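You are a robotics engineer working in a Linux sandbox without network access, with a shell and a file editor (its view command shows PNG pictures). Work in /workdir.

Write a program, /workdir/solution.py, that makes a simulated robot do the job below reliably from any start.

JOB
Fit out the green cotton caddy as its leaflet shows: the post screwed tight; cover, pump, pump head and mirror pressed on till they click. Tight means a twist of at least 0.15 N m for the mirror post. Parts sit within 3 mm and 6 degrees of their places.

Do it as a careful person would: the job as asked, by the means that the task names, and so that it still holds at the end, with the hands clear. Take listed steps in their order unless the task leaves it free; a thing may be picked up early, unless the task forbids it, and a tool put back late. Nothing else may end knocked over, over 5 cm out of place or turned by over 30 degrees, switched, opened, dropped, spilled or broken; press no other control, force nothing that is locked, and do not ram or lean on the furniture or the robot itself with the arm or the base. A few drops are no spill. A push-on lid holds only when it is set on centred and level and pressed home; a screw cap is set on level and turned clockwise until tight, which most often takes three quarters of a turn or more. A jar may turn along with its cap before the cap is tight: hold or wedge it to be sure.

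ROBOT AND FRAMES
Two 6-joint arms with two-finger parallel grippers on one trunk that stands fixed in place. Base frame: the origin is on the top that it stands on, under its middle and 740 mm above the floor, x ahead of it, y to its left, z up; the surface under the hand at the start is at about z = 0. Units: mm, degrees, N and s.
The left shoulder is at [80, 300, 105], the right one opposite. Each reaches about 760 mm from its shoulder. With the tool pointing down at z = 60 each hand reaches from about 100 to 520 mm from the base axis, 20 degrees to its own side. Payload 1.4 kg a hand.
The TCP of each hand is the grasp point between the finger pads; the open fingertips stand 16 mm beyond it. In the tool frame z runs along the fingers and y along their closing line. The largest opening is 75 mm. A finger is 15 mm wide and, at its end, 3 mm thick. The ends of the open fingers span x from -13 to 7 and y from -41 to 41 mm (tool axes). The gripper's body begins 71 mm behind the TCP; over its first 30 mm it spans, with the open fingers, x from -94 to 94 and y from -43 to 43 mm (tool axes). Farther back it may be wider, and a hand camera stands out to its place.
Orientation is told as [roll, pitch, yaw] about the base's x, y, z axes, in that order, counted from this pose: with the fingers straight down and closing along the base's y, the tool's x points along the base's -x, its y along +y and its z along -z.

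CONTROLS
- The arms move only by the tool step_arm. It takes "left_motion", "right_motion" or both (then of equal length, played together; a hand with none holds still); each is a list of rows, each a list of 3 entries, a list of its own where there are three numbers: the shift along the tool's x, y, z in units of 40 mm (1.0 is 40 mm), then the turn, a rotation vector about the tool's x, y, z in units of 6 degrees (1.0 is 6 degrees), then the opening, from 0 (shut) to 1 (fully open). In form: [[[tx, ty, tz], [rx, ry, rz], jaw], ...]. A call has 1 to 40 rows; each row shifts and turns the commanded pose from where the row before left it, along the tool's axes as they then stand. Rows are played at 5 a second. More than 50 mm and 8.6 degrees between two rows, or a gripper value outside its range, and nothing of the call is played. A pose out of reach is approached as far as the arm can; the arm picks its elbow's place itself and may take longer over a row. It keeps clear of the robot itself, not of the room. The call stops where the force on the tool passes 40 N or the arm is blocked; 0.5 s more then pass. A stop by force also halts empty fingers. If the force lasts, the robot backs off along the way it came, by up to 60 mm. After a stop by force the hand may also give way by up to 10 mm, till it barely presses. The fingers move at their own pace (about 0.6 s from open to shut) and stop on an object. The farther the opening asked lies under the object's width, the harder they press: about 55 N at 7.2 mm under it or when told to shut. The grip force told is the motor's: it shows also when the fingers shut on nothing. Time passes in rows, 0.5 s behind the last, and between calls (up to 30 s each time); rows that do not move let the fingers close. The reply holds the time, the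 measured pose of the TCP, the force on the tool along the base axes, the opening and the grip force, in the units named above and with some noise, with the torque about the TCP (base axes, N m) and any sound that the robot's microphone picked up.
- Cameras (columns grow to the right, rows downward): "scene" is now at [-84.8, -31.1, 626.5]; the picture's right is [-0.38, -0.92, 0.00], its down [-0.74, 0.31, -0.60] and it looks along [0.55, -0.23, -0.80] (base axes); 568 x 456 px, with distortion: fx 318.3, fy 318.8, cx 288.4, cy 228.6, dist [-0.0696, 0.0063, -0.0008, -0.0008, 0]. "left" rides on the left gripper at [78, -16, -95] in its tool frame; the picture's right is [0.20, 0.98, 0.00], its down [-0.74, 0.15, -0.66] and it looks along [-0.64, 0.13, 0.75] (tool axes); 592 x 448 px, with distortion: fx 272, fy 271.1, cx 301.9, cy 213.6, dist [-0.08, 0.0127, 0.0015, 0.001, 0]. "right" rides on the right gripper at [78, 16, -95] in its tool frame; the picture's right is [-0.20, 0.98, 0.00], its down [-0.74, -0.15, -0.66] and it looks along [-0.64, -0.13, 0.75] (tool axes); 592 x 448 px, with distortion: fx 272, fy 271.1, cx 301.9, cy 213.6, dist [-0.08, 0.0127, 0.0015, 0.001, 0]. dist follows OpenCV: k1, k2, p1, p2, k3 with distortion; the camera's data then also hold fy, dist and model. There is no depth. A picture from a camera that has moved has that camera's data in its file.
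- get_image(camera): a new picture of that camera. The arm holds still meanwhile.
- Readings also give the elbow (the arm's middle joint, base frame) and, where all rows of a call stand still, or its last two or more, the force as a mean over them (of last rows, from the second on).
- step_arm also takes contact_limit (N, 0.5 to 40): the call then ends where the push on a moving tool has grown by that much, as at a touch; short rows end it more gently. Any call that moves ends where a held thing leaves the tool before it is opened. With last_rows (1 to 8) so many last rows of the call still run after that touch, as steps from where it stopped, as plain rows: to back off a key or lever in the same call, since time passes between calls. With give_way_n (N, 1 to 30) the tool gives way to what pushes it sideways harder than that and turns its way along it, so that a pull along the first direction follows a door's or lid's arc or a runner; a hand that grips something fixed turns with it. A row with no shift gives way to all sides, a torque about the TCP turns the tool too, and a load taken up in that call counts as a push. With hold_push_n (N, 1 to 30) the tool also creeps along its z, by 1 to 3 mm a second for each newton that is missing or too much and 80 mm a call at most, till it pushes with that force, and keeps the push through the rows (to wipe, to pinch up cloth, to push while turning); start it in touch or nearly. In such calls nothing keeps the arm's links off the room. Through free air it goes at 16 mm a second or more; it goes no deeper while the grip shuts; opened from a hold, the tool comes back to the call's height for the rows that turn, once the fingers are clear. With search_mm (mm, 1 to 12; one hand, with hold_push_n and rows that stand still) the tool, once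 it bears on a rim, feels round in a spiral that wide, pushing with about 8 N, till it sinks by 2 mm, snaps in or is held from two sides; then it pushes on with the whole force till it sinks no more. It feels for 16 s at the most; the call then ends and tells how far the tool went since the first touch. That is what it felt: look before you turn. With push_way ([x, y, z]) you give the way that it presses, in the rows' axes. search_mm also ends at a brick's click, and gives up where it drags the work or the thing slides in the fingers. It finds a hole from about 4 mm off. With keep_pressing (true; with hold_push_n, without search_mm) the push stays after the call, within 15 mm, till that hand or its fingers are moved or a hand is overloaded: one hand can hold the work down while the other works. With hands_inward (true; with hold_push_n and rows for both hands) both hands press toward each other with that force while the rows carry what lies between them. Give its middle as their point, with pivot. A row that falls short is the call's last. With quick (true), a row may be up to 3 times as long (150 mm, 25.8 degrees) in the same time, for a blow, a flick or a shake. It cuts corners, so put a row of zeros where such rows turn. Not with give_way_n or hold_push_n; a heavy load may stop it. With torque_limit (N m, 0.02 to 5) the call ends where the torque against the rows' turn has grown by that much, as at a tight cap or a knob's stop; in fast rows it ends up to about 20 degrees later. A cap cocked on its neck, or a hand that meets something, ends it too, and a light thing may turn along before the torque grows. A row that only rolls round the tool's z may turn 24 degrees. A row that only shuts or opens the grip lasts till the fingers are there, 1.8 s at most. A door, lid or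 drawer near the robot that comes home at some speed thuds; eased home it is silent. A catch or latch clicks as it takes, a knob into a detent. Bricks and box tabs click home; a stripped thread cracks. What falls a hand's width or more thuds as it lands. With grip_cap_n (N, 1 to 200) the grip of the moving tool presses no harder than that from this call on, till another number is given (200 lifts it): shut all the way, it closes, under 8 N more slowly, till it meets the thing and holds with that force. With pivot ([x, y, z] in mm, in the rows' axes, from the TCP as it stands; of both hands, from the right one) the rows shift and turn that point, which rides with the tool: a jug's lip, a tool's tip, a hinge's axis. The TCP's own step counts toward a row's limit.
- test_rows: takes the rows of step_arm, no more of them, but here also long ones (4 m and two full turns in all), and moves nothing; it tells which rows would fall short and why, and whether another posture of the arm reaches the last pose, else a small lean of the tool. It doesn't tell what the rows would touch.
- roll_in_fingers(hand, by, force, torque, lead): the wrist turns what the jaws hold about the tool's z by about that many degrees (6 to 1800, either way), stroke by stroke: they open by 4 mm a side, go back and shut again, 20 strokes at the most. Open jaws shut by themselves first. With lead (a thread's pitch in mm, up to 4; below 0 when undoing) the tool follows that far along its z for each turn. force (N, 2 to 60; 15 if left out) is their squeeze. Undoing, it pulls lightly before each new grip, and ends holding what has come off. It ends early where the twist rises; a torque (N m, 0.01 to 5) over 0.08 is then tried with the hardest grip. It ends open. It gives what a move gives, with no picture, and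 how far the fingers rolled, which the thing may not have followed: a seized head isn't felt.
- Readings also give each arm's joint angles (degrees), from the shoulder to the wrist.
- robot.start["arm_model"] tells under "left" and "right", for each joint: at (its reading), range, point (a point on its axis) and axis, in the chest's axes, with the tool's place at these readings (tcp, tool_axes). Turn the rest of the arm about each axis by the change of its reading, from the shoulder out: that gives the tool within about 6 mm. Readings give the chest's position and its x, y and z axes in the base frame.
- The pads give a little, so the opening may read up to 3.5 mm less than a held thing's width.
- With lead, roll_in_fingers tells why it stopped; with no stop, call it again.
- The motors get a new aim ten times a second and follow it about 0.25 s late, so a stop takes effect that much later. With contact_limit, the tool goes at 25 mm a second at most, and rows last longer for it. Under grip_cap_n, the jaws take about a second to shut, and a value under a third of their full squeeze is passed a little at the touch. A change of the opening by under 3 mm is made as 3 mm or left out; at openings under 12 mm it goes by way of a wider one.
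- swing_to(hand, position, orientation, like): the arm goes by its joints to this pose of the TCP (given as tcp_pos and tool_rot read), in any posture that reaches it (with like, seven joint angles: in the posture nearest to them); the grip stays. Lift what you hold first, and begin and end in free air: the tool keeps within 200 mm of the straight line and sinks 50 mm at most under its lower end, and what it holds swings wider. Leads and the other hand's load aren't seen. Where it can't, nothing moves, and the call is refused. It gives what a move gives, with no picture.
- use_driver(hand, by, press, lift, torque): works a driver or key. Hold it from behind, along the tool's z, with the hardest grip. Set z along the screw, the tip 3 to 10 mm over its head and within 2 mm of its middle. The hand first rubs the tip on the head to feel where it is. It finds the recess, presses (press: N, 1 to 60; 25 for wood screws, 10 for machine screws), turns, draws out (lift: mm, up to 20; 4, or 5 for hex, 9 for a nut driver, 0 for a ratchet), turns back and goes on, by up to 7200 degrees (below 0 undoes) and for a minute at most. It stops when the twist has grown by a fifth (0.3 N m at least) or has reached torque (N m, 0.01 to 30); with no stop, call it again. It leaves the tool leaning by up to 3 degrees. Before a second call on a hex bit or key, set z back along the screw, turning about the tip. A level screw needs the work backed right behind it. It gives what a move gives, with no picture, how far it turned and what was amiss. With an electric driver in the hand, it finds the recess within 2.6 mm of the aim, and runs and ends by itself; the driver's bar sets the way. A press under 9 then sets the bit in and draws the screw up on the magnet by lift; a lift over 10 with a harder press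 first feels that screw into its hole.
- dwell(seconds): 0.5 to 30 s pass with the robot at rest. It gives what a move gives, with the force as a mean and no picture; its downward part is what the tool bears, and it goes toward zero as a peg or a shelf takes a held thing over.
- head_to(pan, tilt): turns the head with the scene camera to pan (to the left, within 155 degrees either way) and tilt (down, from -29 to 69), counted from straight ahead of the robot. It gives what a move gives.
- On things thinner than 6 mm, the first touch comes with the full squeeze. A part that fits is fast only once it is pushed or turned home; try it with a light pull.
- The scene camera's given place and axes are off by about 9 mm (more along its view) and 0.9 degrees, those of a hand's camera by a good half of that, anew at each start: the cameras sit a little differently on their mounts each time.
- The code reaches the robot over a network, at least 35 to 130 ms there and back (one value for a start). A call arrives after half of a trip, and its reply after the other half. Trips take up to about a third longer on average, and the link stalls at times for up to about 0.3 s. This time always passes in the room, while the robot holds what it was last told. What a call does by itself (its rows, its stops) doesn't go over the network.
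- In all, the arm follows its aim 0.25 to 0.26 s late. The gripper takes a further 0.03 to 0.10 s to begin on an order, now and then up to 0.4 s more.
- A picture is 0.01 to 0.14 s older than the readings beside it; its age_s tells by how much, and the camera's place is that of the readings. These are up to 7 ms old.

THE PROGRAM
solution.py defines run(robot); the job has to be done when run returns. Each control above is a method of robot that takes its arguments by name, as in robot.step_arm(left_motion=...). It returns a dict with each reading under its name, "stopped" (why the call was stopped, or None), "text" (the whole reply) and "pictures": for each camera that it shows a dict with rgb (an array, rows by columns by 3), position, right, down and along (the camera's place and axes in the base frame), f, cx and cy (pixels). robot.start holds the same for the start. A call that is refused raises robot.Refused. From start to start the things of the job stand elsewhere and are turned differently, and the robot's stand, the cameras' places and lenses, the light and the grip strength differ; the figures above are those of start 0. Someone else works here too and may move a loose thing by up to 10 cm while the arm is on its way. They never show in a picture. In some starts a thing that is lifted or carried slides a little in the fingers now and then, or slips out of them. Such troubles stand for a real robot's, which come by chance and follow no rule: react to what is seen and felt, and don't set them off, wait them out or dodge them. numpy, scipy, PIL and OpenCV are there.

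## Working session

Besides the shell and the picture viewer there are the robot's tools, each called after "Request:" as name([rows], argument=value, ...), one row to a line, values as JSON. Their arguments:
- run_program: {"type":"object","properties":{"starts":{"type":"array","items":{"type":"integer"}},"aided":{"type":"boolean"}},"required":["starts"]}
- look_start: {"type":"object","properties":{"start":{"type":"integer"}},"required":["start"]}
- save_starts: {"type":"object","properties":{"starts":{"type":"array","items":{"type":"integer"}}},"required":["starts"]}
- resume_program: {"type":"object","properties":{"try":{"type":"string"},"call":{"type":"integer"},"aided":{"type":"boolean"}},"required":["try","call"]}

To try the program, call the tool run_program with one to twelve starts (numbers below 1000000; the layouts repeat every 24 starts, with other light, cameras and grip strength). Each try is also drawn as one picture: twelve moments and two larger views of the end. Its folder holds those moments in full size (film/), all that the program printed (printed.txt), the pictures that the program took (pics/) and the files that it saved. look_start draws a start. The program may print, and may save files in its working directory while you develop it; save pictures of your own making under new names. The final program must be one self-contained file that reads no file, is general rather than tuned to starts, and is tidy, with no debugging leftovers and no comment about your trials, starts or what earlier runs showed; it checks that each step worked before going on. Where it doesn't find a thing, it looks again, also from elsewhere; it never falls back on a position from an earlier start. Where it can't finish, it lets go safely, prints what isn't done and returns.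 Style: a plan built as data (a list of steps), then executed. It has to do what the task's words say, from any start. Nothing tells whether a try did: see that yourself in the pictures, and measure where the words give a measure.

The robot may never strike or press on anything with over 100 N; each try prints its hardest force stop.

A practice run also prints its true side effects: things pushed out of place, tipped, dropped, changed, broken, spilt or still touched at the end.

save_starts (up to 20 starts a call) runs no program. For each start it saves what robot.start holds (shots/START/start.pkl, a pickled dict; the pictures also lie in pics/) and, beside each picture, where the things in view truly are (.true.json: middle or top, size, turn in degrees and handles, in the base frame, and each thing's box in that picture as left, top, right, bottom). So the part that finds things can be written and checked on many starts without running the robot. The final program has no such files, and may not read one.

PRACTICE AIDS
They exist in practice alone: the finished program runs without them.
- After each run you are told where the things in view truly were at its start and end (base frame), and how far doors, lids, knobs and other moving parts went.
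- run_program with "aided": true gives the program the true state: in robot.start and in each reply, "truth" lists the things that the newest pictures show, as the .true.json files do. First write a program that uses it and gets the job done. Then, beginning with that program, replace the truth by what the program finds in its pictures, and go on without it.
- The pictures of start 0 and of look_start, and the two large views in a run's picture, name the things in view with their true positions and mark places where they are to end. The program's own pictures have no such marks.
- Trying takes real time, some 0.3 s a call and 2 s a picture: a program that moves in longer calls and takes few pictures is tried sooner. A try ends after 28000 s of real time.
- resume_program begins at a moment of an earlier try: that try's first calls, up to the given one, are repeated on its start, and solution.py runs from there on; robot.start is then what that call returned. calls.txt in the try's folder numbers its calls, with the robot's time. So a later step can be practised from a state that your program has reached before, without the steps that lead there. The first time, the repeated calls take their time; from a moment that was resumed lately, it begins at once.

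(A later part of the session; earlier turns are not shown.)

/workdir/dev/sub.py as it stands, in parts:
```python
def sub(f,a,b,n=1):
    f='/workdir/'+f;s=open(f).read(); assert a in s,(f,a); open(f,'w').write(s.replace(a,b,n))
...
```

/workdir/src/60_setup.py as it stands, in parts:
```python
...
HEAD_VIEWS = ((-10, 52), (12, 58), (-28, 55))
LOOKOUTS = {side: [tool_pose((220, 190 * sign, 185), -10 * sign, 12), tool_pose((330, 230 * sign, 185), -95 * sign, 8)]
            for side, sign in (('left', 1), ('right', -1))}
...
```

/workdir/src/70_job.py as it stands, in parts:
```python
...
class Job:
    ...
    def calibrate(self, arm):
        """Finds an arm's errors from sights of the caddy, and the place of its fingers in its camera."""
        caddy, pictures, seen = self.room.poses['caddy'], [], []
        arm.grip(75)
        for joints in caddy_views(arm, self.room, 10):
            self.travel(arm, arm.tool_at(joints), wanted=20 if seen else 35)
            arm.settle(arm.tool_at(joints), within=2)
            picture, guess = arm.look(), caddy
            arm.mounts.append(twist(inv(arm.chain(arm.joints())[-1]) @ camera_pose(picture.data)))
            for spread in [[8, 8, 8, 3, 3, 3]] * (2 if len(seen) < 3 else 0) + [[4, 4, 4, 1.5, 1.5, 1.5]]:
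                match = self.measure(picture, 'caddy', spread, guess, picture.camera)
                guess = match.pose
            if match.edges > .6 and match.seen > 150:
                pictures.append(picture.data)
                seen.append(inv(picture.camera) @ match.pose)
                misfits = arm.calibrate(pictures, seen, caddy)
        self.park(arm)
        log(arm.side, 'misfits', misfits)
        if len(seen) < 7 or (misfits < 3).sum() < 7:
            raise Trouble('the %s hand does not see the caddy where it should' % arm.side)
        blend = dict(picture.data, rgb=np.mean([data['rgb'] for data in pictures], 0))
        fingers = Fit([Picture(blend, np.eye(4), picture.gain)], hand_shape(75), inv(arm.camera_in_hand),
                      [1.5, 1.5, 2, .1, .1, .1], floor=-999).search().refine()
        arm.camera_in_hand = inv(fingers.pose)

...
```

```bash
cd /workdir; cat src/30_pictures.py src/58_search.py; cat dev/x3.py dev/hooks.py
```

```text
# ---------------------------------------------------------------- pictures

TABLE = np.float32([131, 107, 78])
# The ranges of log brightness, log red / green and log blue / green, where the table has the colour TABLE.
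PAINTS = {
    'green': ((3.7, 5.3), (-.45, -.18), (-.28, -.06)),
    'pink': ((4.2, 5.4), (.22, .48), (-.07, .12)),
    'brass': ((3.5, 5.0), (.2, .55), (-2.2, -.58)),
    'amber': ((3.5, 4.9), (.38, .75), (-1.3, -.36)),
    'orange': ((3.8, 5.0), (.38, .75), (-1.3, -.44)),
    'wood': ((3.6, 5.3), (.17, .33), (-.65, -.38)),
    'clear': ((4.4, 5.4), (-.06, .11), (-.15, .1)),
    'cotton': ((4.7, 6.0), (-.05, .05), (-.05, .07)),
    'white': ((4.6, 6.0), (-.05, .06), (-.07, .07)),
    'blue': ((4.1, 5.1), (-.5, -.15), (.08, .35)),
    'purple': ((3.7, 4.7), (.22, .6), (.1, .8)),
    'tan': ((4.1, 5.0), (.13, .26), (-.19, -.06)),
    'black': ((2.5, 4.15), (-.1, .1), (-.14, .15)),
    'teal': ((3.3, 5.0), (-2.5, -.6), (-.15, .2)),
}
OPPONENT = np.float32([[.3, .59, .11], [.9, -.9, 0], [.35, .35, -.7]]).T
Edges = namedtuple('Edges', 'points pixels normals outline paints')
Match = namedtuple('Match', 'pose edges colour seen')


def sample(image, pixels):
    """The image's values at these pixels; zero outside it."""
    flat = pixels.reshape(-1, 2).astype(np.float32)
    padded = np.vstack([flat, np.zeros((512 - len(flat) % 512, 2), np.float32)]).reshape(-1, 512, 2)
    values = cv2.remap(image, padded, None, cv2.INTER_LINEAR).reshape((-1,) + image.shape[2:])
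    return values[:len(flat)].reshape(pixels.shape[:-1] + image.shape[2:])


def blur(image, sigma):
    return cv2.GaussianBlur(image, (0, 0), sigma)


class Picture:
    """A picture, the pose of its camera and the solids in the way: the robot's own, and all that are known."""

    def __init__(self, data, camera, usual_gain=None):
        self.data, self.camera, self.maps = data, camera, {}
        self.own = self.blockers = np.zeros((0, 26, 4))
        self.rgb = blur(data['rgb'].astype(np.float32), .6)
        self.gain = self.table_gain(usual_gain)
        self.rgb *= self.gain
        self.tone = self.rgb @ OPPONENT
        logs = np.log(blur(self.rgb, .6) + 6)
        self.hue = np.dstack([logs.mean(2), logs[..., 0] - logs[..., 1], logs[..., 2] - logs[..., 1]])
        gx, gy = (cv2.Sobel(self.tone, -1, k, 1 - k, scale=1 / 8) for k in (1, 0))
        xx, xy, yy = (gx * gx).sum(2), (gx * gy).sum(2), (gy * gy).sum(2)
        self.lines = np.dstack([xx - yy, 2 * xy]) / (blur(xx + yy, 1.2) * 1.5 + 9)[..., None]

    def table_gain(self, usual):
        """The gains that give the table top its known colour; the usual ones where too little of it shows."""
        spots = np.mgrid[140:500:6, -400:240:6, 0:1].reshape(3, -1).T
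        colours = sample(self.rgb, self.project(spots)) + 1
        red, green, blue = colours.T
        wooden = (red > 1.12 * green) & (green > 1.08 * blue) & (red < 1.7 * green) & (green < 1.9 * blue)
        if wooden.sum() >= 500:
            return TABLE / np.median(colours[wooden], 0)
        if usual is None:
            raise Trouble('the table is not in the picture')
        return usual

    def project(self, points, frame=np.eye(4)):
        seen = moved(inv(self.camera) @ frame, points)
        x, y = np.moveaxis(seen[..., :2] / np.maximum(seen[..., 2:], 1), -1, 0)
        k1, k2, p1, p2 = self.data['dist'][:4]
        r2 = np.minimum(x * x + y * y, 3)
        scale = 1 + k1 * r2 + k2 * r2 * r2
        u = x * scale + 2 * p1 * x * y + p2 * (r2 + 2 * x * x)
        v = y * scale + 2 * p2 * x * y + p1 * (r2 + 2 * y * y)
        return np.stack([self.data['f'] * u + self.data['cx'], self.data['fy'] * v + self.data['cy']], -1)

    def eye(self, frame):
        return moved(inv(frame), self.camera[:3, 3])

    def covers(self, points, frame):
        """Which points of a thing at this pose are in the picture."""
        pixels, ahead = self.project(points, frame), moved(inv(self.camera) @ frame, points)[:, 2] > 20
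        return ahead & ((pixels > 4) & (pixels < np.array(self.rgb.shape[1::-1]) - 5)).all(1)

    def unblocked(self, points, frame):
        return self.covers(points, frame) & ~hidden(moved(frame, points), self.camera[:3, 3], self.blockers)

    def edges(self, shape, frame, spacing=4):
        """The edges that a shape at this pose would show, about this many pixels apart."""
        eye = self.eye(frame)
        rows, owners = shape.edges(eye, max(1.5, spacing * norm(eye - [0, 0, shape.height / 2]) / self.data['f']))
        points = rows[:, :3]
        across = unit(np.cross(rows[:, 3:6], points - eye))
        across *= np.sign((across * rows[:, 6:9]).sum(1, keepdims=True))
        pixels = self.project(points, frame)
        normals = unit(self.project(points + .1 * rows[:, 3:6], frame) - pixels)[:, ::-1] * [1, -1]
        normals *= np.sign(((self.project(points + .1 * across, frame) - pixels) * normals).sum(1, keepdims=True))
        return Edges(points, pixels, normals, rows[:, 9] > 0, shape.paints[owners])

    def faces(self, shape, frame):
        """Points of the painted faces that a shape at this pose would show, and their paints."""
        points, owners = shape.faces(self.eye(frame))
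        painted = np.isin(shape.paints[owners], list(PAINTS))
        return points[painted], shape.paints[owners][painted]

    def map(self, name, sigma=0):
        """The directions of the edges ('lines') or how well each pixel fits a paint, blurred by sigma."""
        if (name, sigma) not in self.maps:
            if sigma:
                image = blur(self.map(name), sigma)
            elif name == 'lines':
                image = self.lines
            else:
                low, high = np.float32(PAINTS[name]).T
                off = np.maximum(0, np.maximum(low - self.hue, self.hue - high)) / np.float32([.15, .03, .035])
                image = np.exp(-.5 * (off * off).sum(2))
            self.maps[name, sigma] = image
        return self.maps[name, sigma]

    def painted(self, pixels, paints, sigma=0):
        """How well these pixels fit their paints; the last axis but one runs over the paints."""
        values = np.zeros(pixels.shape[:-1])
        for paint in set(paints) & set(PAINTS):
            values[..., paints == paint] = sample(self.map(paint, sigma), pixels[..., paints == paint, :])
        return values

    def score(self, edges, edge_pixels, face_pixels, paints, sigma):
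        """How well the picture shows a thing whose edges and faces fall on these pixels; both may be stacks."""
        nx, ny = edges.normals.T
        lines = (sample(self.map('lines', sigma), edge_pixels) * np.c_[nx * nx - ny * ny, 2 * nx * ny]).sum(-1)
        outside = (edge_pixels + (2 + sigma) * edges.normals)[..., edges.outline, :]
        colour = mean(self.painted(face_pixels, paints, sigma / 2))
        spill = mean(self.painted(outside, edges.paints[edges.outline], sigma / 2))
        return (1 + sigma / 2) * mean(lines) + .7 * (colour - .7 * spill)

    def peaks(self, edges, reach):
        """Where each edge point's normal crosses edges of the picture: their offsets and strengths."""
        offsets = np.arange(-reach - 1, reach + 1.1, .5)
        line = edges.pixels + offsets[:, None, None] * edges.normals
        tone = sum(sample(self.tone, line + k * edges.normals[:, ::-1] * [1, -1]) for k in (-1.2, 0, 1.2)) / 3
        slope = norm(tone[2:] - tone[:-2], axis=2)
        before, here, after = slope[:-2], slope[1:-1], slope[2:]
        place = offsets[2:-2, None] + .25 * (before - after) / np.minimum(before - 2 * here + after, -1e-6)
        strength = (here >= before) & (here > after)
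        strength = strength * here ** 2 / (here ** 2 + 9 + .05 * slope.max(0) ** 2)
        inside = self.painted(line[2:-2] - 2 * edges.normals, edges.paints)
        plain = ~edges.outline | (edges.paints == 'clear')
        return np.clip(place, -50, 50), strength * np.where(plain, 1, .35 + .65 * inside)


def mean(values):
    return values.sum(-1) / max(1, values.shape[-1])


def keep(edges, which):
    return Edges(*(column[which] for column in edges))


class Fit:
    """Fits the pose of a shape to pictures, starting from a guess with this spread (shifts, then turns).

    The spread counts along the axes and about the origin of the pose 'about'.
    """

    def __init__(self, pictures, shape, guess, spread, about=None, floor=-1):
        self.pictures, self.shape, self.floor = pictures, shape, floor
        self.about = guess if about is None else about
        self.local = inv(self.about) @ guess
        self.basis = np.diag(spread)[np.flatnonzero(spread)]
        self.state = np.zeros(len(self.basis))

    def pose(self, change=0):
        return self.about @ untwist((self.state + change) @ self.basis) @ self.local

    def shown(self, picture, points):
        return picture.unblocked(points, self.pose()) & (moved(self.pose(), points)[:, 2] > self.floor)

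    def edges(self, picture, spacing):
        edges = picture.edges(self.shape, self.pose(), spacing)
        return keep(edges, self.shown(picture, edges.points))

    def faces(self, picture):
        points, paints = picture.faces(self.shape, self.pose())
        shown = self.shown(picture, points)
        return points[shown], paints[shown]

    def motion(self, picture, points):
        """The points' pixels, and how they move with each number of the state."""
        pixels = picture.project(points, self.pose())
        return pixels, np.array([picture.project(points, self.pose(change)) - pixels
                                 for change in np.eye(len(self.state)) * .01]) * 100

    def search(self, rounds=((1.2, 3), (.6, 2), (.3, 1.3), (.15, 1))):
        """Tries many poses in a narrowing cloud."""
        random = np.random.default_rng(0)
        count = len(self.state)
        cloud = np.eye(count)
        for number, (width, sigma) in enumerate(rounds):
            changes = random.multivariate_normal(np.zeros(count), cloud * width ** 2, 300 * count)
            changes[0] = 0
            score = -.02 * ((self.state + changes) ** 2).sum(1)
            for picture in self.pictures:
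                edges, (points, paints) = self.edges(picture, 7), self.faces(picture)
                step = 1 + len(points) // 80
                pixels = [at + np.tensordot(changes, motion, 1) for at, motion in
                          (self.motion(picture, edges.points), self.motion(picture, points[::step]))]
                score += picture.score(edges, *pixels, paints[::step], sigma)
            best = changes[np.argsort(-score)[:8 * count]]
            self.state = self.state + best[0]
            cloud = (best - best[0]).T @ (best - best[0]) / len(best) / width ** 2 * 4 + .01 * np.eye(count)
        return self

    def refine(self, passes=((2, 1.5, 1.2), (1, .8, .6, .6))):
        """Draws the shape's edges on to those of the pictures."""
        for sigmas in passes:
            place, strength, rates = [], [], []
            for picture in self.pictures:
                edges = self.edges(picture, 3)
                found = picture.peaks(edges, 5)
                place.append(found[0])
                strength.append(found[1])
                rates.append((self.motion(picture, edges.points)[1] * edges.normals).sum(2))
            place, strength, rates = np.hstack(place), np.hstack(strength), np.hstack(rates)
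            change = np.zeros(len(self.state))
            for sigma in sigmas:
                pull = strength * np.exp(-.5 * ((place - change @ rates) / sigma) ** 2)
                total = (pull.sum(0) + .15) * max(1, place.shape[1] / 50 / len(self.pictures))
                stiffness = (rates * pull.sum(0) / total) @ rates.T + np.eye(len(change))
                change = np.linalg.solve(stiffness, rates @ ((pull * place).sum(0) / total) - self.state)
            self.state = self.state + change
        agreed = (strength * np.exp(-.5 * ((place - change @ rates) / .9) ** 2)).max(0)
        colours = [picture.painted(picture.project(points, self.pose()), paints)
                   for picture in self.pictures for points, paints in [self.faces(picture)]]
        return Match(self.pose(), mean(agreed), mean(np.hstack(colours)), len(agreed))


# ---------------------------------------------------------------- finding things

WORK_AREA = (100, 620, -520, 360)
LOOSE = [step.part for step in PLAN if step.part not in RACK_SEATS] + ['cup']
Sighting = namedtuple('Sighting', 'merit pose')


def sightings(picture, shape, turns=(0,), step=4, count=6):
    """The likeliest upright poses of a shape on the table, best first."""
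    (x0, x1, y0, y1), size = WORK_AREA, 20 * step
    tile = np.mgrid[-10:10, -10:10, 0:1].reshape(3, -1).T * step + [step / 2, step / 2, 0]
    rows = []
    for x, y, turn in product(np.arange(x0, x1, size) + size / 2, np.arange(y0, y1, size) + size / 2, turns):
        middle, frame = pose((x, y, 0)), spin(2, turn)
        if not picture.covers(tile[::19], middle).any():
            continue
        edges = picture.edges(shape, middle @ frame, 5 + shape.radius / 20)
        points, paints = picture.faces(shape, middle @ frame)
        skip = 1 + len(points) // 40
        pixels = [picture.project(moved(frame, p) + tile[:, None], middle) for p in (edges.points, points[::skip])]
        score = picture.score(edges, *pixels, paints[::skip], step / 4)
        rows.append(np.c_[score, tile[:, :2] + [x, y], np.full(len(tile), turn)])
    rows, found = np.vstack(rows), []
    for _ in range(count):
        score, x, y, turn = rows[np.argmax(rows[:, 0])]
        rows = rows[norm(rows[:, 1:3] - [x, y], axis=1) > 20]
        spread = [.8 * step, .8 * step, 0, 0, 0, np.ptp(turns) / len(turns) / 2]
        match = Fit([picture], shape, pose((x, y, 0), (0, 0, turn)), spread).search().refine()
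        if match.seen > max(15, .3 * len(picture.edges(shape, match.pose, 3).points)):
            found.append(Sighting(score + match.edges, match.pose))
    return sorted(found, key=lambda sighting: -sighting.merit)


def sight_caddy(picture, shape):
    """The caddy's pose from the green patch that it makes on the table, or None."""
    x0, x1, y0, y1 = WORK_AREA
    spots = np.moveaxis(np.mgrid[x0 - 40:x1 - 100:2, y0:y1:2, 17:18], 0, -1)[:, :, 0]
    green = (sample(picture.map('green', 1), picture.project(spots)) > .5).astype(np.uint8)
    count, labels, stats, _ = cv2.connectedComponentsWithStats(cv2.morphologyEx(green, cv2.MORPH_CLOSE, np.ones((7, 7))))
    if count < 2:
        return None
    patch = spots[labels == 1 + np.argmax(stats[1:, cv2.CC_STAT_AREA])][:, :2]
    middle, (wide, high), angle = cv2.minAreaRect(patch.astype(np.float32))
    fits = [Fit([picture], shape, pose((*middle, 0), (0, 0, angle + 90 * (wide < high) + turn)),
                [6, 6, 8, .5, .5, 2]).search().refine() for turn in (0, 180)]
    best = max(fits, key=lambda match: match.edges)
    return best.pose if best.edges > .45 and best.colour > .6 else None


def sight_loose(picture, room, names, mistakes):
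    """The poses of these loose things, as far as they show, such that no two share a place.

    The room holds the things already found; mistakes lists the kinds and poses that a closer look has ruled out.
    """
    places, offers = [], {}
    for sort in sorted(set(map(kind, names))):
        for merit, frame in sightings(picture, SHAPES[sort], (0, 30, 60) if sort == 'bottle' else (0,)):
            free = room.distances(moved(frame, SHAPES[sort].hull[::3])).min() > -4
            if free and not any(sort == other and apart(frame, wrong) < 15 for other, wrong in mistakes):
                if not any(apart(frame, place) < 30 for place in places):
                    places.append(frame)
                number = np.argmin([apart(frame, place) for place in places])
                offers.setdefault((sort, number), Sighting(merit, frame))
    merits = np.array([[offers.get((kind(name), number), [0])[0] for number in range(len(places))] for name in names])
    pairs = zip(*linear_sum_assignment(np.maximum(merits, 1.25), maximize=True))
    return {names[k]: offers[kind(names[k]), number].pose for k, number in pairs if merits[k, number] > 1.25}
_do=Job.do
def _logged_do(job,step):
    STATE['quiet']=[a for a,v in NAMES.items() if v==kind(step.part)][0];k=PLAN.index(step)
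    if k not in LOG.get('snaps',{}):snapshot(job,k)
    _do(job,step)
    tp=true_poses(STATE['last'] or []);C=dict(tp).get('caddy')
    if C is not None: log('  true',[(twist(inv(C)@T)[:3],t['tilt']) for (n,T),t in zip(tp,[t for t in STATE['last'] if t['name'] in NAMES]) if n==kind(step.part)])
Job.do=_logged_do
def main(robot):
    job,first=restore(robot)
    if job is None:return true_run(robot)
    for step in PLAN[first:globals().get('LAST',15)]:job.persist(job.do,step)
    job.stand_back()
# ---- development hooks
import pickle,time as _time,traceback
np.set_printoptions(precision=1,suppress=True,linewidth=220)
OUT=open('out.txt','w');LOG=dict(calls=[],fits=[],pics=[]);STATE=dict(truth={},t=0,n=0)
def log(*a): print('[%d %.0f]'%(STATE['n'],STATE['t']),*a,file=OUT,flush=True)
class Spy:
    def __init__(s,r):
        s.r=r;s.start=r.start;s.Refused=r.Refused;s.note(r.start)
    def note(s,rd):
        seen={}
        for t in rd.get('truth',[]) or []:
            seen.setdefault(t['name'],[]).append(t)
        for n,l in seen.items():
            old=STATE['truth'].get(n)
            if old and len(old)==len(l)==1 and abs(np.array(old[0]['centre'])-l[0]['centre']).max()>1.5 and not STATE.get('quiet')==n:log('   TRUTH',n,old[0]['centre'],'->',l[0]['centre'],'yaw',l[0]['yaw'],'tilt',l[0]['tilt'])
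            if not old or len(l)>=len(old):STATE['truth'][n]=l
        STATE['last']=rd.get('truth')
    def __getattr__(s,name):
        def f(**k):
            rd=getattr(s.r,name)(**k);STATE['t']=rd.get('t',STATE['t']);STATE['n']+=name!='test_rows'
            if name=='get_image':
                s.note(rd);d=rd['pictures'][k['camera']];d['id']=len(LOG['pics']);LOG['pics'].append(dict(data=dict(d,rgb=cv2.imencode('.png',d['rgb'])[1]),truth=rd.get('truth'),n=STATE['n']))
            else:
                LOG['calls'].append(dict(name=name,k=k,n=STATE['n'],rd={a:b for a,b in rd.items() if a not in('pictures','truth')}))
                extra=[l for l in rd['text'].split('\n') if not l.startswith(('t:','left_','right_','chest','head pan','truth')) and 'joints allow' not in l]
                if (extra or rd.get('stopped')) and name!='test_rows':log('   SAYS',name,rd.get('stopped'),' | '.join(extra)[:400])
            return rd
        return f
_refine=Fit.refine
def _logged(self,*a,**k):
    m=_refine(self,*a,**k);name=next((n for n,s in SHAPES.items() if s is self.shape),'hand')
    LOG['fits'].append(dict(name=name,n=STATE['n'],match=tuple(m),guess=self.about@self.local,about=self.about,basis=self.basis,floor=self.floor,pics=[dict(id=p.data.get('id'),camera=p.camera,gain=p.gain,blockers=p.blockers.astype(np.float32),tool=getattr(p,'tool',None)) for p in self.pictures]))
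    return m
Fit.refine=_logged
def survey_errors(job):
    tp=true_poses(STATE['last'] or [])
    if 'caddy' not in dict(tp):return {n:T[:2,3].round().tolist() for n,T in job.room.poses.items()}
    E=job.room.poses['caddy']@inv(dict(tp)['caddy'])
    return ' '.join('%s %.0f'%(n[:4],min([apart(F,E@T) for k,T in tp if k==kind(n)],default=-1)) for n,F in job.room.poses.items())
import base64,zlib
def snapshot(job,k):
    st=dict(k=k,n=STATE['n'],job={a:b for a,b in job.__dict__.items() if a not in('robot','arms','room')},room=job.room.__dict__,
      arms={s:{a:b for a,b in A.__dict__.items() if a not in('robot','reply')} for s,A in job.arms.items()},state={a:b for a,b in STATE.items()})
    LOG.setdefault('snaps',{})[k]=pickle.dumps(st);log('SNAP',k)
def restore(robot):
    if 'arm_model' in robot.start and robot.start.get('t',0)==0 or 'RESUME' not in globals():return None,0
    snaps=[pickle.loads(s) for s in pickle.loads(zlib.decompress(base64.b64decode(RESUME)))]
    st=min(snaps,key=lambda s:abs(s['state']['t']-robot.start['t']));assert abs(st['state']['t']-robot.start['t'])<3,(st['state']['t'],robot.start['t'])
    job=Job.__new__(Job);job.__dict__.update(st['job']);job.robot=robot;job.room=Room();job.room.__dict__.update(st['room']);job.arms={}
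    for s,d in st['arms'].items():
        A=job.arms[s]=Arm.__new__(Arm);A.__dict__.update(d);A.robot=robot;A.clicked=False;A.reply=robot.start
    STATE.update(st['state']);return job,st['k']
def run(robot):
    t0=_time.time()
    try: main(Spy(robot))
    except Exception: log(traceback.format_exc());print(traceback.format_exc()[-600:])
    finally: log('real s',round(_time.time()-t0));pickle.dump(LOG,open('log.pkl','wb'))
```

```bash
cd /workdir; cat src/40_arms.py src/50_room.py src/55_choice.py
```

```text
# ---------------------------------------------------------------- arms

DOWN = spin(1, 180)
FRICTION = np.array([.3, .65, -.5, .33, .42, .33])     # the dead band of each joint, signed as it is shaken
STIFFNESS = np.array([1.4, 1.4, 1.4, .175, .175, .175])  # N m per degree
SAG = np.array([0, .04, 0, .3, .9, .2])                # degrees per N m that the encoders miss
SETTLE = (3.6, -3.1, 2.7, -2.3, 1.9, -1.6, 1.4, -1.2, 1, -.8, .5, 0)
GENTLE = (2, -1.8, 1.6, -1.4, 1.2, -1, .8, -.5, 0)
# The usual size and spread of an arm's errors: joint zeros, its foot's pose and its camera's pose.
USUAL_ERRORS = np.r_[0, 0, 0, 1.5, 0, 0, 0, 0, -4, .15, -.8, 0, np.zeros(6)]
ERROR_SPREAD = np.r_[1, .5, .5, 2.5, 2, 2.5, 15, 15, 2.5, .25, .35, 1, 4, 4, 6, .35, .35, .35]


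HAND_CORNERS = np.array([(x, y * side, z, 1) for side in (-1, 0, 1) for x, y, z in
                         ((7, 40, 16), (-13, 40, 16), (-94, 45, -60), (-94, 45, -130), (98, 34, -80), (98, 34, -125))])


def tool_pose(place, yaw, tilt=0):
    """The tool pointing down, then tilted away from its camera and turned by yaw."""
    return pose(place) @ spin(2, yaw) @ spin(1, -tilt) @ DOWN


def camera_pose(data):
    left, _, right = np.linalg.svd(np.array([data['right'], data['down'], data['along']]).T)
    return pose(data['position'], left @ right)


class Arm:
    """One arm. Poses are true ones, as far as it is calibrated, unless they are called nominal."""

    def __init__(self, robot, side):
        self.robot, self.side, self.reply, self.opening = robot, side, robot.start, 75
        model, self.used = robot.start['arm_model'][side], [0, 1, 3, 4, 5, 6]
        points, axes, self.limits, at = (np.array(model[key])[self.used] for key in ('point', 'axis', 'range', 'at'))
        centre = points[5] + axes[5] * ((points[4] - points[5]) @ axes[5])
        links = np.diff(np.vstack([points[1:4], centre]), axis=0)
        self.foot = pose(np.r_[points[0, :2], points[1, 2]] + robot.start['chest position'])
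        self.lengths = np.r_[norm(points[1, :2] - points[0, :2]), norm(links, axis=1)]
        self.bend = np.degrees(np.arccos(unit(links[0]) @ unit(links[1]))) - at[2]
        self.limits[2, 0] = 15 - self.bend
        self.flange = pose(np.array(model['tool_axes']) @ (model['tcp'] - centre))
        self.signs = np.where([1, 0, 0, 0, 1, 1], np.sign(axes[0, 2]), 1)
        self.lose_aim()
        self.mounts = [twist(inv(self.aim) @ camera_pose(robot.start['pictures'][side]))]
        self.mount = self.camera_in_hand = untwist(self.mounts[0])
        self.errors, self.clicked, self.gains = USUAL_ERRORS.copy(), False, []

    # ---- kinematics

    def chain(self, joints):
        """The nominal frames of the shoulder, the elbow, the two bends of the wrist and the tool."""
        q, (out, upper, fore, drop) = np.moveaxis(joints, -1, 0), self.lengths
        shoulder = self.foot @ spin(2, q[0]) @ pose((out, 0, 0)) @ spin(1, q[1])
        elbow = shoulder @ pose((0, 0, upper)) @ spin(1, q[2] + self.bend)
        wrist = elbow @ pose((0, 0, fore)) @ spin(1, q[3] - self.bend)
        side = wrist @ pose((0, 0, drop)) @ spin(0, q[4] - 90)
        return shoulder, elbow, wrist, side, side @ spin(2, q[5]) @ self.flange

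    def solve(self, nominal):
        """The joint angles for a nominal pose of the tool; not numbers where it is out of reach."""
        (out, upper, fore, drop), centre = self.lengths, inv(self.foot) @ nominal @ inv(self.flange)
        swing = np.degrees(np.arctan2(centre[..., 1, 3], centre[..., 0, 3]))
        m = spin(2, -swing) @ centre
        pitch = np.arctan2(m[..., 0, 2], m[..., 2, 2]) % (2 * np.pi)
        x, z = m[..., 0, 3] - out - drop * np.sin(pitch), m[..., 2, 3] - drop * np.cos(pitch)
        cosine = (x * x + z * z - upper ** 2 - fore ** 2) / (2 * upper * fore)
        elbow = np.arccos(np.where(abs(cosine) < 1, cosine, np.nan))
        shoulder = np.arctan2(x, z) - np.arctan2(fore * np.sin(elbow), upper + fore * np.cos(elbow))
        angles = [np.radians(swing), shoulder, elbow, pitch - shoulder - elbow,
                  np.arccos(m[..., 1, 2]), np.arctan2(m[..., 1, 0], m[..., 1, 1])]
        return np.degrees(np.stack(angles, -1)) + [0, 0, -self.bend, self.bend, 0, 0]

    def torques(self, joints, point, force):
        """The joint torques (N m) of a force on the hand at this point."""
        shoulder, elbow, wrist, side, tool = self.chain(joints)
        hinges = ((self.foot + 0 * tool, 2), (shoulder, 1), (elbow, 1), (wrist, 1), (side, 0), (side, 2))
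        return np.stack([(np.cross(point - frame[..., :3, 3], force) * frame[..., :3, axis]).sum(-1)
                         for frame, axis in hinges], -1) / 1000

    def sag(self, joints):
        frames = self.chain(joints)
        at = [frame[..., :3, 3] for frame in frames[:4]] + [(frames[4] @ [-40, 0, -85, 1])[..., :3]]
        masses = (((at[0] + at[1]) / 2, 1.4), ((at[1] + at[2]) / 2, 1), ((at[2] + at[3]) / 2, .45), (at[3], .4),
                  (at[4], .7))
        return SAG * sum(self.torques(joints, point, [0, 0, -9.81 * mass]) * (np.arange(6) <= link + 1)
                         for link, (point, mass) in enumerate(masses))

    def foot_error(self, errors):
        return self.foot @ untwist(errors[6:12]) @ inv(self.foot)

    def camera_at(self, joints, errors=None):
        errors = self.errors if errors is None else errors
        nominal = self.chain(joints + errors[:6] + self.sag(joints))[-1]
        return self.foot_error(errors) @ nominal @ self.mount @ untwist(errors[12:])

    def tool_at(self, joints):
        return self.camera_at(joints) @ inv(self.camera_in_hand)

    def joints_for(self, tool):
        camera = inv(self.foot_error(self.errors)) @ tool @ self.camera_in_hand
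        joints = self.solve(camera @ inv(self.mount @ untwist(self.errors[12:]))) - self.errors[:6]
        return joints - self.sag(joints)

    def margin(self, joints):
        """How many degrees the joints are from their limits; below zero where the pose cannot be had."""
        room = np.minimum(joints - self.limits[:, 0], self.limits[:, 1] - joints).min(-1)
        shoulder, *_, tool = self.chain(joints)
        for link, length, radius in ((self.foot, (-105, 0), 60), (shoulder, (0, 260), 36)):
            corners = np.swapaxes(inv(np.nan_to_num(link) + 1e-9 * np.eye(4)) @ tool @ HAND_CORNERS.T, -1, -2)[..., :3]
            corners[..., 2] -= np.clip(corners[..., 2], *length)
            room = np.minimum(room, (norm(corners, axis=-1).min(-1) - radius) / 3)
        return np.nan_to_num(room, nan=-99)

    def calibrate(self, pictures, seen, caddy):
        """Fits the arm's errors to pictures of the caddy and its poses in their cameras; gives each one's misfit."""
        self.mount = untwist(np.mean(self.mounts, 0))
        joints = self.solve(np.array([camera_pose(data) for data in pictures]) @ inv(self.mount))

        def misfits(scaled):
            cameras = self.camera_at(joints, USUAL_ERRORS + scaled * ERROR_SPREAD)
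            return twist(inv(caddy) @ cameras @ np.array(seen)) * [1, 1, 1, 2, 3, 3]

        def residuals(scaled):
            off = misfits(scaled) / .5
            return np.r_[(off / (1 + (off ** 2).mean(1, keepdims=True) / 9) ** .25).ravel(), scaled]

        best = least_squares(residuals, (self.errors - USUAL_ERRORS) / ERROR_SPREAD, max_nfev=15).x
        self.errors = USUAL_ERRORS + best * ERROR_SPREAD
        self.camera_in_hand = self.mount @ untwist(self.errors[12:])
        return norm(misfits(best), axis=1)

    # ---- readings

    def reading(self, name):
        return np.array(self.reply[self.side + '_' + name])

    def listen(self, reply):
        self.clicked |= 'heard: snap' in reply['text']
        return reply

    def joints(self):
        turn = Rotation.from_euler('xyz', self.reading('tool_rot'), degrees=True).as_matrix()
        middle = np.array([0, 0, 0, 0, 90, 0])
        angles = middle + self.signs * (self.reading('joint angles')[self.used] - middle)
        return (self.solve(pose(self.reading('tcp_pos'), turn) @ DOWN) + angles) / 2

    def tool(self):
        return self.tool_at(self.joints())

    def planes(self):
        """The arm's links as they stand, to mind what they hide in a picture."""
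        (shoulder, elbow, wrist, _, tool), (_, upper, fore, _) = self.chain(self.joints()), self.lengths
        links = ((self.foot, -105, 25, 50), (shoulder, 0, upper + 35, 40), (elbow, 0, fore, 35), (wrist, 0, 90, 35),
                 (tool @ pose((-44, 0, 0)), -150, -60, 55))
        return np.array([drum(z0, z1, radius, 'black', frame=frame).planes for frame, z0, z1, radius in links])

    def look(self):
        """A picture of the hand's camera, with the tool's pose that goes with it."""
        data = self.listen(self.robot.get_image(camera=self.side))['pictures'][self.side]
        joints = self.solve(camera_pose(data) @ inv(self.mount))
        picture = Picture(data, self.camera_at(joints), np.median(self.gains, 0) if self.gains else None)
        self.gains.append(picture.gain)
        picture.tool = self.tool_at(joints)
        picture.own = hand_shape(float(self.reading('width'))).planes @ inv(picture.tool)
        return picture

    # ---- motion

    def rows(self, path):
        """The rows that lead the aim through these joint angles, and where it then is."""
        rows, aim = [], self.aim
        for goal in self.chain(np.array(path))[-1]:
            for step in between(aim, goal, 48, 8.4):
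                shift = twist(inv(aim) @ step)
                rows.append([list(shift[:3] / 40), list(shift[3:] / 6), self.opening / 75])
                aim = step
        return rows, aim

    def clears_robot(self, joints):
        """Whether the robot lets the hand, with open fingers, come this near to its own body."""
        shift = twist(inv(self.aim) @ self.chain(joints)[-1])
        reply = self.robot.test_rows(**{self.side + '_motion': [[list(shift[:3] / 40), list(shift[3:] / 6), 1]]})
        return 'no clear posture' not in reply['text']

    def send(self, rows, **options):
        self.reply = self.listen(self.robot.step_arm(**{self.side + '_motion': rows}, **options))
        return self.reply

    def play(self, path, extra=0, **options):
        """Plays a path of joint angles, with the aim led by extra; tells whether it was played to its end."""
        if not np.isfinite(path).all():
            raise Trouble('a pose is out of reach')
        rows, self.aim = self.rows(path + extra)
        self.target = path[-1]
        for first in range(0, len(rows), 40):
            if self.send(rows[first:first + 40], **options)['stopped']:
                self.lose_aim()
                return False
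        return True

    def lose_aim(self):
        self.target = self.joints()
        self.aim, self.aim_known = self.chain(self.target)[-1], False

    def line(self, goal, step=20):
        """The joint angles on the straight way to a pose of the tool."""
        return self.joints_for(np.array(between(self.tool_at(self.target), goal, step)))

    def bends(self, joints, point, force=(0, 0, -1)):
        """How far the aim must lead the joints for the hand to exert this force through this point."""
        return self.torques(joints + self.errors[:6], moved(inv(self.foot_error(self.errors)), point), force) / STIFFNESS

    def follow(self, path, extra=0, **options):
        """Plays a path closely, leading each joint by its friction."""
        lead, leads = np.zeros(6), []
        for change in np.diff(np.vstack([self.joints(), path]), axis=0):
            lead = np.clip(lead + 4 * change * abs(FRICTION), -.9 * abs(FRICTION), .9 * abs(FRICTION))
            leads.append(lead)
        return self.play(path, extra + np.array(leads), **options)

    def slide(self, goal, step=6, **options):
        return self.follow(self.line(goal, step), **options)

    def push(self, point, forces):
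        """Stays where it is and presses down through this point with one force after the other."""
        path = np.tile(self.target, (len(forces), 1))
        shakes = np.r_[np.resize([.8, -.8], len(forces) - 1), 0]
        return self.play(path, np.outer(forces, self.bends(self.target, point)) + np.outer(shakes, FRICTION))

    def settle(self, goal, shakes=SETTLE, within=.7):
        """Comes to rest at a pose in free air, with a dying shake that works off the joints' friction."""
        for _ in range(3):
            path = self.line(goal)
            whole = self.play(np.vstack([path[:-1], np.tile(path[-1], (len(shakes), 1))]),
                              np.outer(np.r_[np.zeros(len(path) - 1), shakes], FRICTION))
            off = twist(inv(goal) @ self.tool())
            if whole and norm(off[:3]) < within and norm(off[3:]) < .5:
                self.aim_known = True
                return
            share = .5 if self.aim_known and norm(off[:3]) < 2 else 1
            self.aim, self.aim_known = self.chain(path[-1] + share * (self.joints() - path[-1]))[-1], whole

    def grip(self, opening, force=200):
        """Moves the fingers and gives the width at which they stop."""
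        self.opening = min(75, opening)
        self.send([[[0, 0, 0], [0, 0, 0], self.opening / 75]] * 3, grip_cap_n=force)
        return float(self.reading('width'))



    def shut(self, force):
        """Shuts the fingers, which takes a while when their force is capped."""
        self.grip(0, force)
        return self.grip(0, force)
# ---------------------------------------------------------------- the room

FAR = 60


def kind(name):
    return name.split()[0]


def body_points(side):
    """Points on the gripper's body and on its camera, in the tool's frame."""
    lens = (80, 16 if side == 'right' else -16)
    solids = (block(-135, -58, 50, 45, 'black', at=(-43, 0)), block(-135, -104, 45, 25, 'black', at=(50, 0)),
              block(-116, -78, 19, 19, 'black', 8, lens))
    return np.vstack([np.vstack([s.skin(9)[:, :3], s.ring(1, 6)[0]]) for s in solids])


BODIES = {side: body_points(side) for side in ('left', 'right')}
FINGERS = np.vstack([hand_shape(1).hull[::2], [[x, y, 16] for x in (-6, 0, 6.7) for y in (-3.5, -.5, .5, 3.5)]])


def hand_points(arm, opening):
    fingers = FINGERS + np.sign(FINGERS) * [0, (opening - 1) / 2, 0]
    return np.vstack([fingers[::-1], BODIES[arm.side][::2]])


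class Room:
    """Where the things are believed to be, and how an arm gets about among them."""

    def __init__(self):
        self.poses = {}

    def blockers(self, without=()):
        return np.vstack([np.zeros((0, 26, 4))] + [SHAPES[kind(name)].opaque @ inv(frame)
                                                   for name, frame in self.poses.items() if name not in without])

    def distances(self, points, without=()):
        """How far each point is from the nearest thing, up to FAR."""
        points = np.c_[points, np.ones(len(points))]
        result = np.full(len(points), float(FAR))
        for name, frame in self.poses.items():
            if name not in without:
                shape, local = SHAPES[kind(name)], points @ inv(frame).T
                near = (norm(local[:, :2], axis=1) < shape.radius + FAR) & (local[:, 2] < shape.height + FAR)
                for planes in shape.planes:
                    result[near] = np.minimum(result[near], (local[near] @ planes.T).max(1, initial=-FAR))
        return result

    def clearance(self, arm, joints, points, without=()):
        """The least room round these points of the tool's frame, and round the arm, over a path of joint angles."""
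        if arm.margin(joints).min() < 1.5:
            return -FAR
        tools, (_, elbow, wrist, side, _) = arm.tool_at(joints), arm.chain(joints)
        hand = (points @ tools[:, :3, :3].transpose(0, 2, 1) + tools[:, None, :3, 3]).reshape(-1, 3)
        links = np.vstack([(elbow + k * (wrist - elbow))[:, :3, 3] for k in np.linspace(0, 1, 7)] + [side[:, :3, 3]])
        return min(self.distances(hand, without).min(), 2 * (self.distances(links, without).min() - 40))

    def route(self, arm, goal, load, wanted):
        """The legs of a low, free way to a pose of the tool: up, across and down. load holds the points carried."""
        ends = np.array([arm.target, arm.joints_for(goal)])
        if arm.margin(ends[1]) < 0:
            raise Trouble('a pose is out of the %s hand\'s reach' % arm.side)
        points = np.vstack([hand_points(arm, float(arm.reading('width')))] + [load] * (load is not None))
        rooms = [self.clearance(arm, end[None], points) for end in ends]
        best = (-FAR, None)
        levels = arm.tool_at(ends)[:, 2, 3]
        for height in np.arange(levels[1] if load is None else levels.min(), 300, 15):
            up, down = (self.ascent(arm, end, height) for end in ends)
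            if up is None or down is None:
                break
            upright = min(wanted + 2 + self.clearance(arm, leg, points) - min(6, end)
                          for leg, end in zip((up, down), rooms))
            for pull in (0, 15):
                across = self.sweep(arm, up[-1], down[-1], pull)
                floor = min((points @ tool[2, :3]).min() + tool[2, 3] for tool in arm.tool_at(across))
                room = min(self.clearance(arm, across, points), floor + 4, upright)
                if room > best[0]:
                    best = (room, [leg for leg in (up[1:], across[1:], down[-2::-1]) if len(leg)])
                if room >= wanted:
                    return best[1]
        if best[0] < 6:
            raise Trouble('there is no free way for the %s hand' % arm.side)
        return best[1]

    @staticmethod
    def ascent(arm, joints, height):
        """Joint angles that take the tool up to this height; it tilts outward where the arm needs that."""
        path, start, tilt = [joints], arm.tool_at(joints), 0
        outward = unit(start[:3, 3] - arm.foot[:3, 3])
        axis = unit(np.cross(outward, [0, 0, 1]))
        for lift in np.linspace(0, height - start[2, 3], 2 + max(0, int((height - start[2, 3]) / 20)))[1:]:
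            while lift > 0:
                joints = arm.joints_for(pose(start[:3, 3] + [0, 0, lift], axis * tilt) @ pose(turn=start[:3, :3]))
                if arm.margin(joints) >= 2.5:
                    path.append(joints)
                    break
                tilt += 2
                if tilt > 30:
                    return None

    @staticmethod
    def sweep(arm, start, end, pull):
        """Joint angles from start to end; pull draws the arm in and up on the way."""
        ends = arm.tool_at(np.array([start, end]))
        count = 2 + int(max(norm(ends[1, :3, 3] - ends[0, :3, 3]) / 25, abs(end - start).max() / 6))
        share = np.linspace(0, 1, count)[:, None]
        return start + share * (end - start) + np.sin(np.pi * share) * [0, -pull, .6 * pull, 0, 0, 0]


# ---------------------------------------------------------------- choosing a grasp

Choice = namedtuple('Choice', 'cost arm grasp release')
SPARE = 12      # how much wider than a part the fingers open


def grip_pose(grip, turn, tilt):
    """The tool's pose in a part's frame."""
    return tool_pose((0, 0, grip.height), turn, tilt) @ pose((0, 0, -grip.depth))


def best_turn(room, arm, grip, tilt, frame, lift, spare, without, swing=0):
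    """The cheapest way to have the hand on a part at this pose, and lift it: the cost and the tool's pose there."""
    offset = frame[:3, 3] - arm.foot[:3, 3]
    outward = np.degrees(np.arctan2(offset[1], offset[0])) - heading(frame)
    turns = outward + np.arange(-105, 106, 15) if grip.turns is None else grip.turns
    points, options = hand_points(arm, grip.width + spare), [(np.inf, None)]
    for turn in sorted(turns, key=lambda t: abs(wrap(t - outward - swing))):
        cost = (wrap(turn - outward - swing) / 60) ** 2
        if cost < min(option[0] for option in options):
            tool = frame @ grip_pose(grip, turn, tilt)
            joints = arm.joints_for(np.array([raised(tool, height) for height in np.linspace(0, lift, 3)]))
            margin = arm.margin(joints).min()
            if margin > 2.5:
                wide = room.clearance(arm, joints, points[len(FINGERS):], without) / 2
                gap = min(wide, room.clearance(arm, joints, points[:len(FINGERS)], without))
                near = apart(tool, arm.foot) < 240 or apart(tool, np.eye(4)) < 260
                if gap > .3 and (not near or arm.clears_robot(arm.joints_for(raised(tool, -4)))):
                    options.append((cost + max(0, 12 / (gap + 1) - 1) + max(0, 7 - margin) / 4, tool))
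    return min(options, key=lambda option: option[0])


def choose(room, arms, step, seat):
    """The arm and the tool's poses in the part's frame for taking a step's part and for setting it on the seat."""
    name, short = step.part, step.rims[0] - 14 if step.finish == 'slide' else 0
    grip, frame, seat, entry, choices = GRIPS[kind(name)], room.poses[name], raised(seat, short), step.rims[0] - short, []
    lift = RACK_TOP - frame[2, 3] + 15 if frame[2, 3] > 2 else 30
    for arm, tilt in product(arms, grip.tilts):
        reach = max(norm((end[:3, 3] - arm.foot[:3, 3])[:2]) for end in (frame, seat))
        cost = abs(tilt - 8) / 12 + reach / 200
        if cost < min([choice.cost for choice in choices], default=np.inf):
            taking, grasp = best_turn(room, arm, grip, tilt, frame, lift, SPARE, [name])
            if grasp is not None:
                setting, release = best_turn(room, arm, grip, tilt, seat, entry + 14, 7, [name], 75 * (name == 'post'))
                if release is not None:
                    choices.append(Choice(cost + taking + setting, arm, inv(frame) @ grasp, inv(seat) @ release))
    if not choices:
        raise Trouble('no hand can bring the %s to its place' % name)
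    return min(choices, key=lambda choice: choice.cost)
```

```bash
cd /workdir; python - <<'E'
exec(open('/workdir/dev/sub.py').read())
sub('src/60_setup.py',"-95 * sign, 8)]","-95 * sign, 16)]")
sub('src/70_job.py',"caddy, pictures, seen = self.room.poses['caddy'], [], []","caddy, pictures, seen, misfits = self.room.poses['caddy'], [], [], np.zeros(0)")
sub('src/70_job.py',"if len(seen) < 7 or (misfits < 3).sum() < 7:","if (misfits < 3).sum() < 7:")
E
cat dev/sub.py; cat dev/t5.py | head -30; dev/build.sh dev/x3.py
```

```text
def sub(f,a,b,n=1):
    f='/workdir/'+f;s=open(f).read(); assert a in s,(f,a); open(f,'w').write(s.replace(a,b,n))
def between(f,a,b,new):
    f='/workdir/'+f;s=open(f).read();i=s.index(a);j=s.index(b,i) if b else len(s);open(f,'w').write(s[:i]+new+s[j:])
from lib import *
import json
class R:
    def test_rows(s,**k):return dict(text='')
def world(i):
    r=R();r.start=pickle.load(open(f'/workdir/shots/{i}/start.pkl','rb'));tp=true_poses(json.load(open(f'/workdir/shots/{i}/pics/000_scene.true.json'))['things'])
    room=Room();k=0
    for n,T in tp:
        if n=='pads':k+=1;n='pads %d'%k
        room.poses[n]=T
    if 'pump' in room.poses and 'mirror' in room.poses:
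        a,b=room.poses['pump'][:2,3],room.poses['mirror'][:2,3];room.poses['rack']=pose((*a,0),(0,0,np.degrees(np.arctan2(*(b-a)[::-1]))))@pose((78,0,0))
    return r,room,[Arm(r,h) for h in('right','left')]
if __name__=='__main__':
  for a in sys.argv[1:]:
    i,part=a.split(':');r,room,arms=world(int(i))
    for st in PLAN:
        seat=pose(moved(room.poses[st.host],st.seat),(0,0,heading(room.poses['caddy'])))
        if st.part==part:break
        room.poses[st.part]=seat
    g=GRIPS[kind(part)];F=room.poses[part];print(a,F[:3,3],round(heading(F)),'seat',seat[:3,3],round(heading(seat)))
    for arm in arms:
      for tilt in sorted(g.tilts):
        lift=RACK_TOP-F[2,3]+15 if F[2,3]>2 else 30
        o=[best_turn(room,arm,g,tilt,F,lift,SPARE,[part]),best_turn(room,arm,g,tilt,seat,st.rims[0]+14,7,[part])]
        if o[0][1] is not None or o[1][1] is not None:print(' ',arm.side,tilt,[(round(c,1),None if t is None else round(heading(t@DOWN))) for c,t in o])
```

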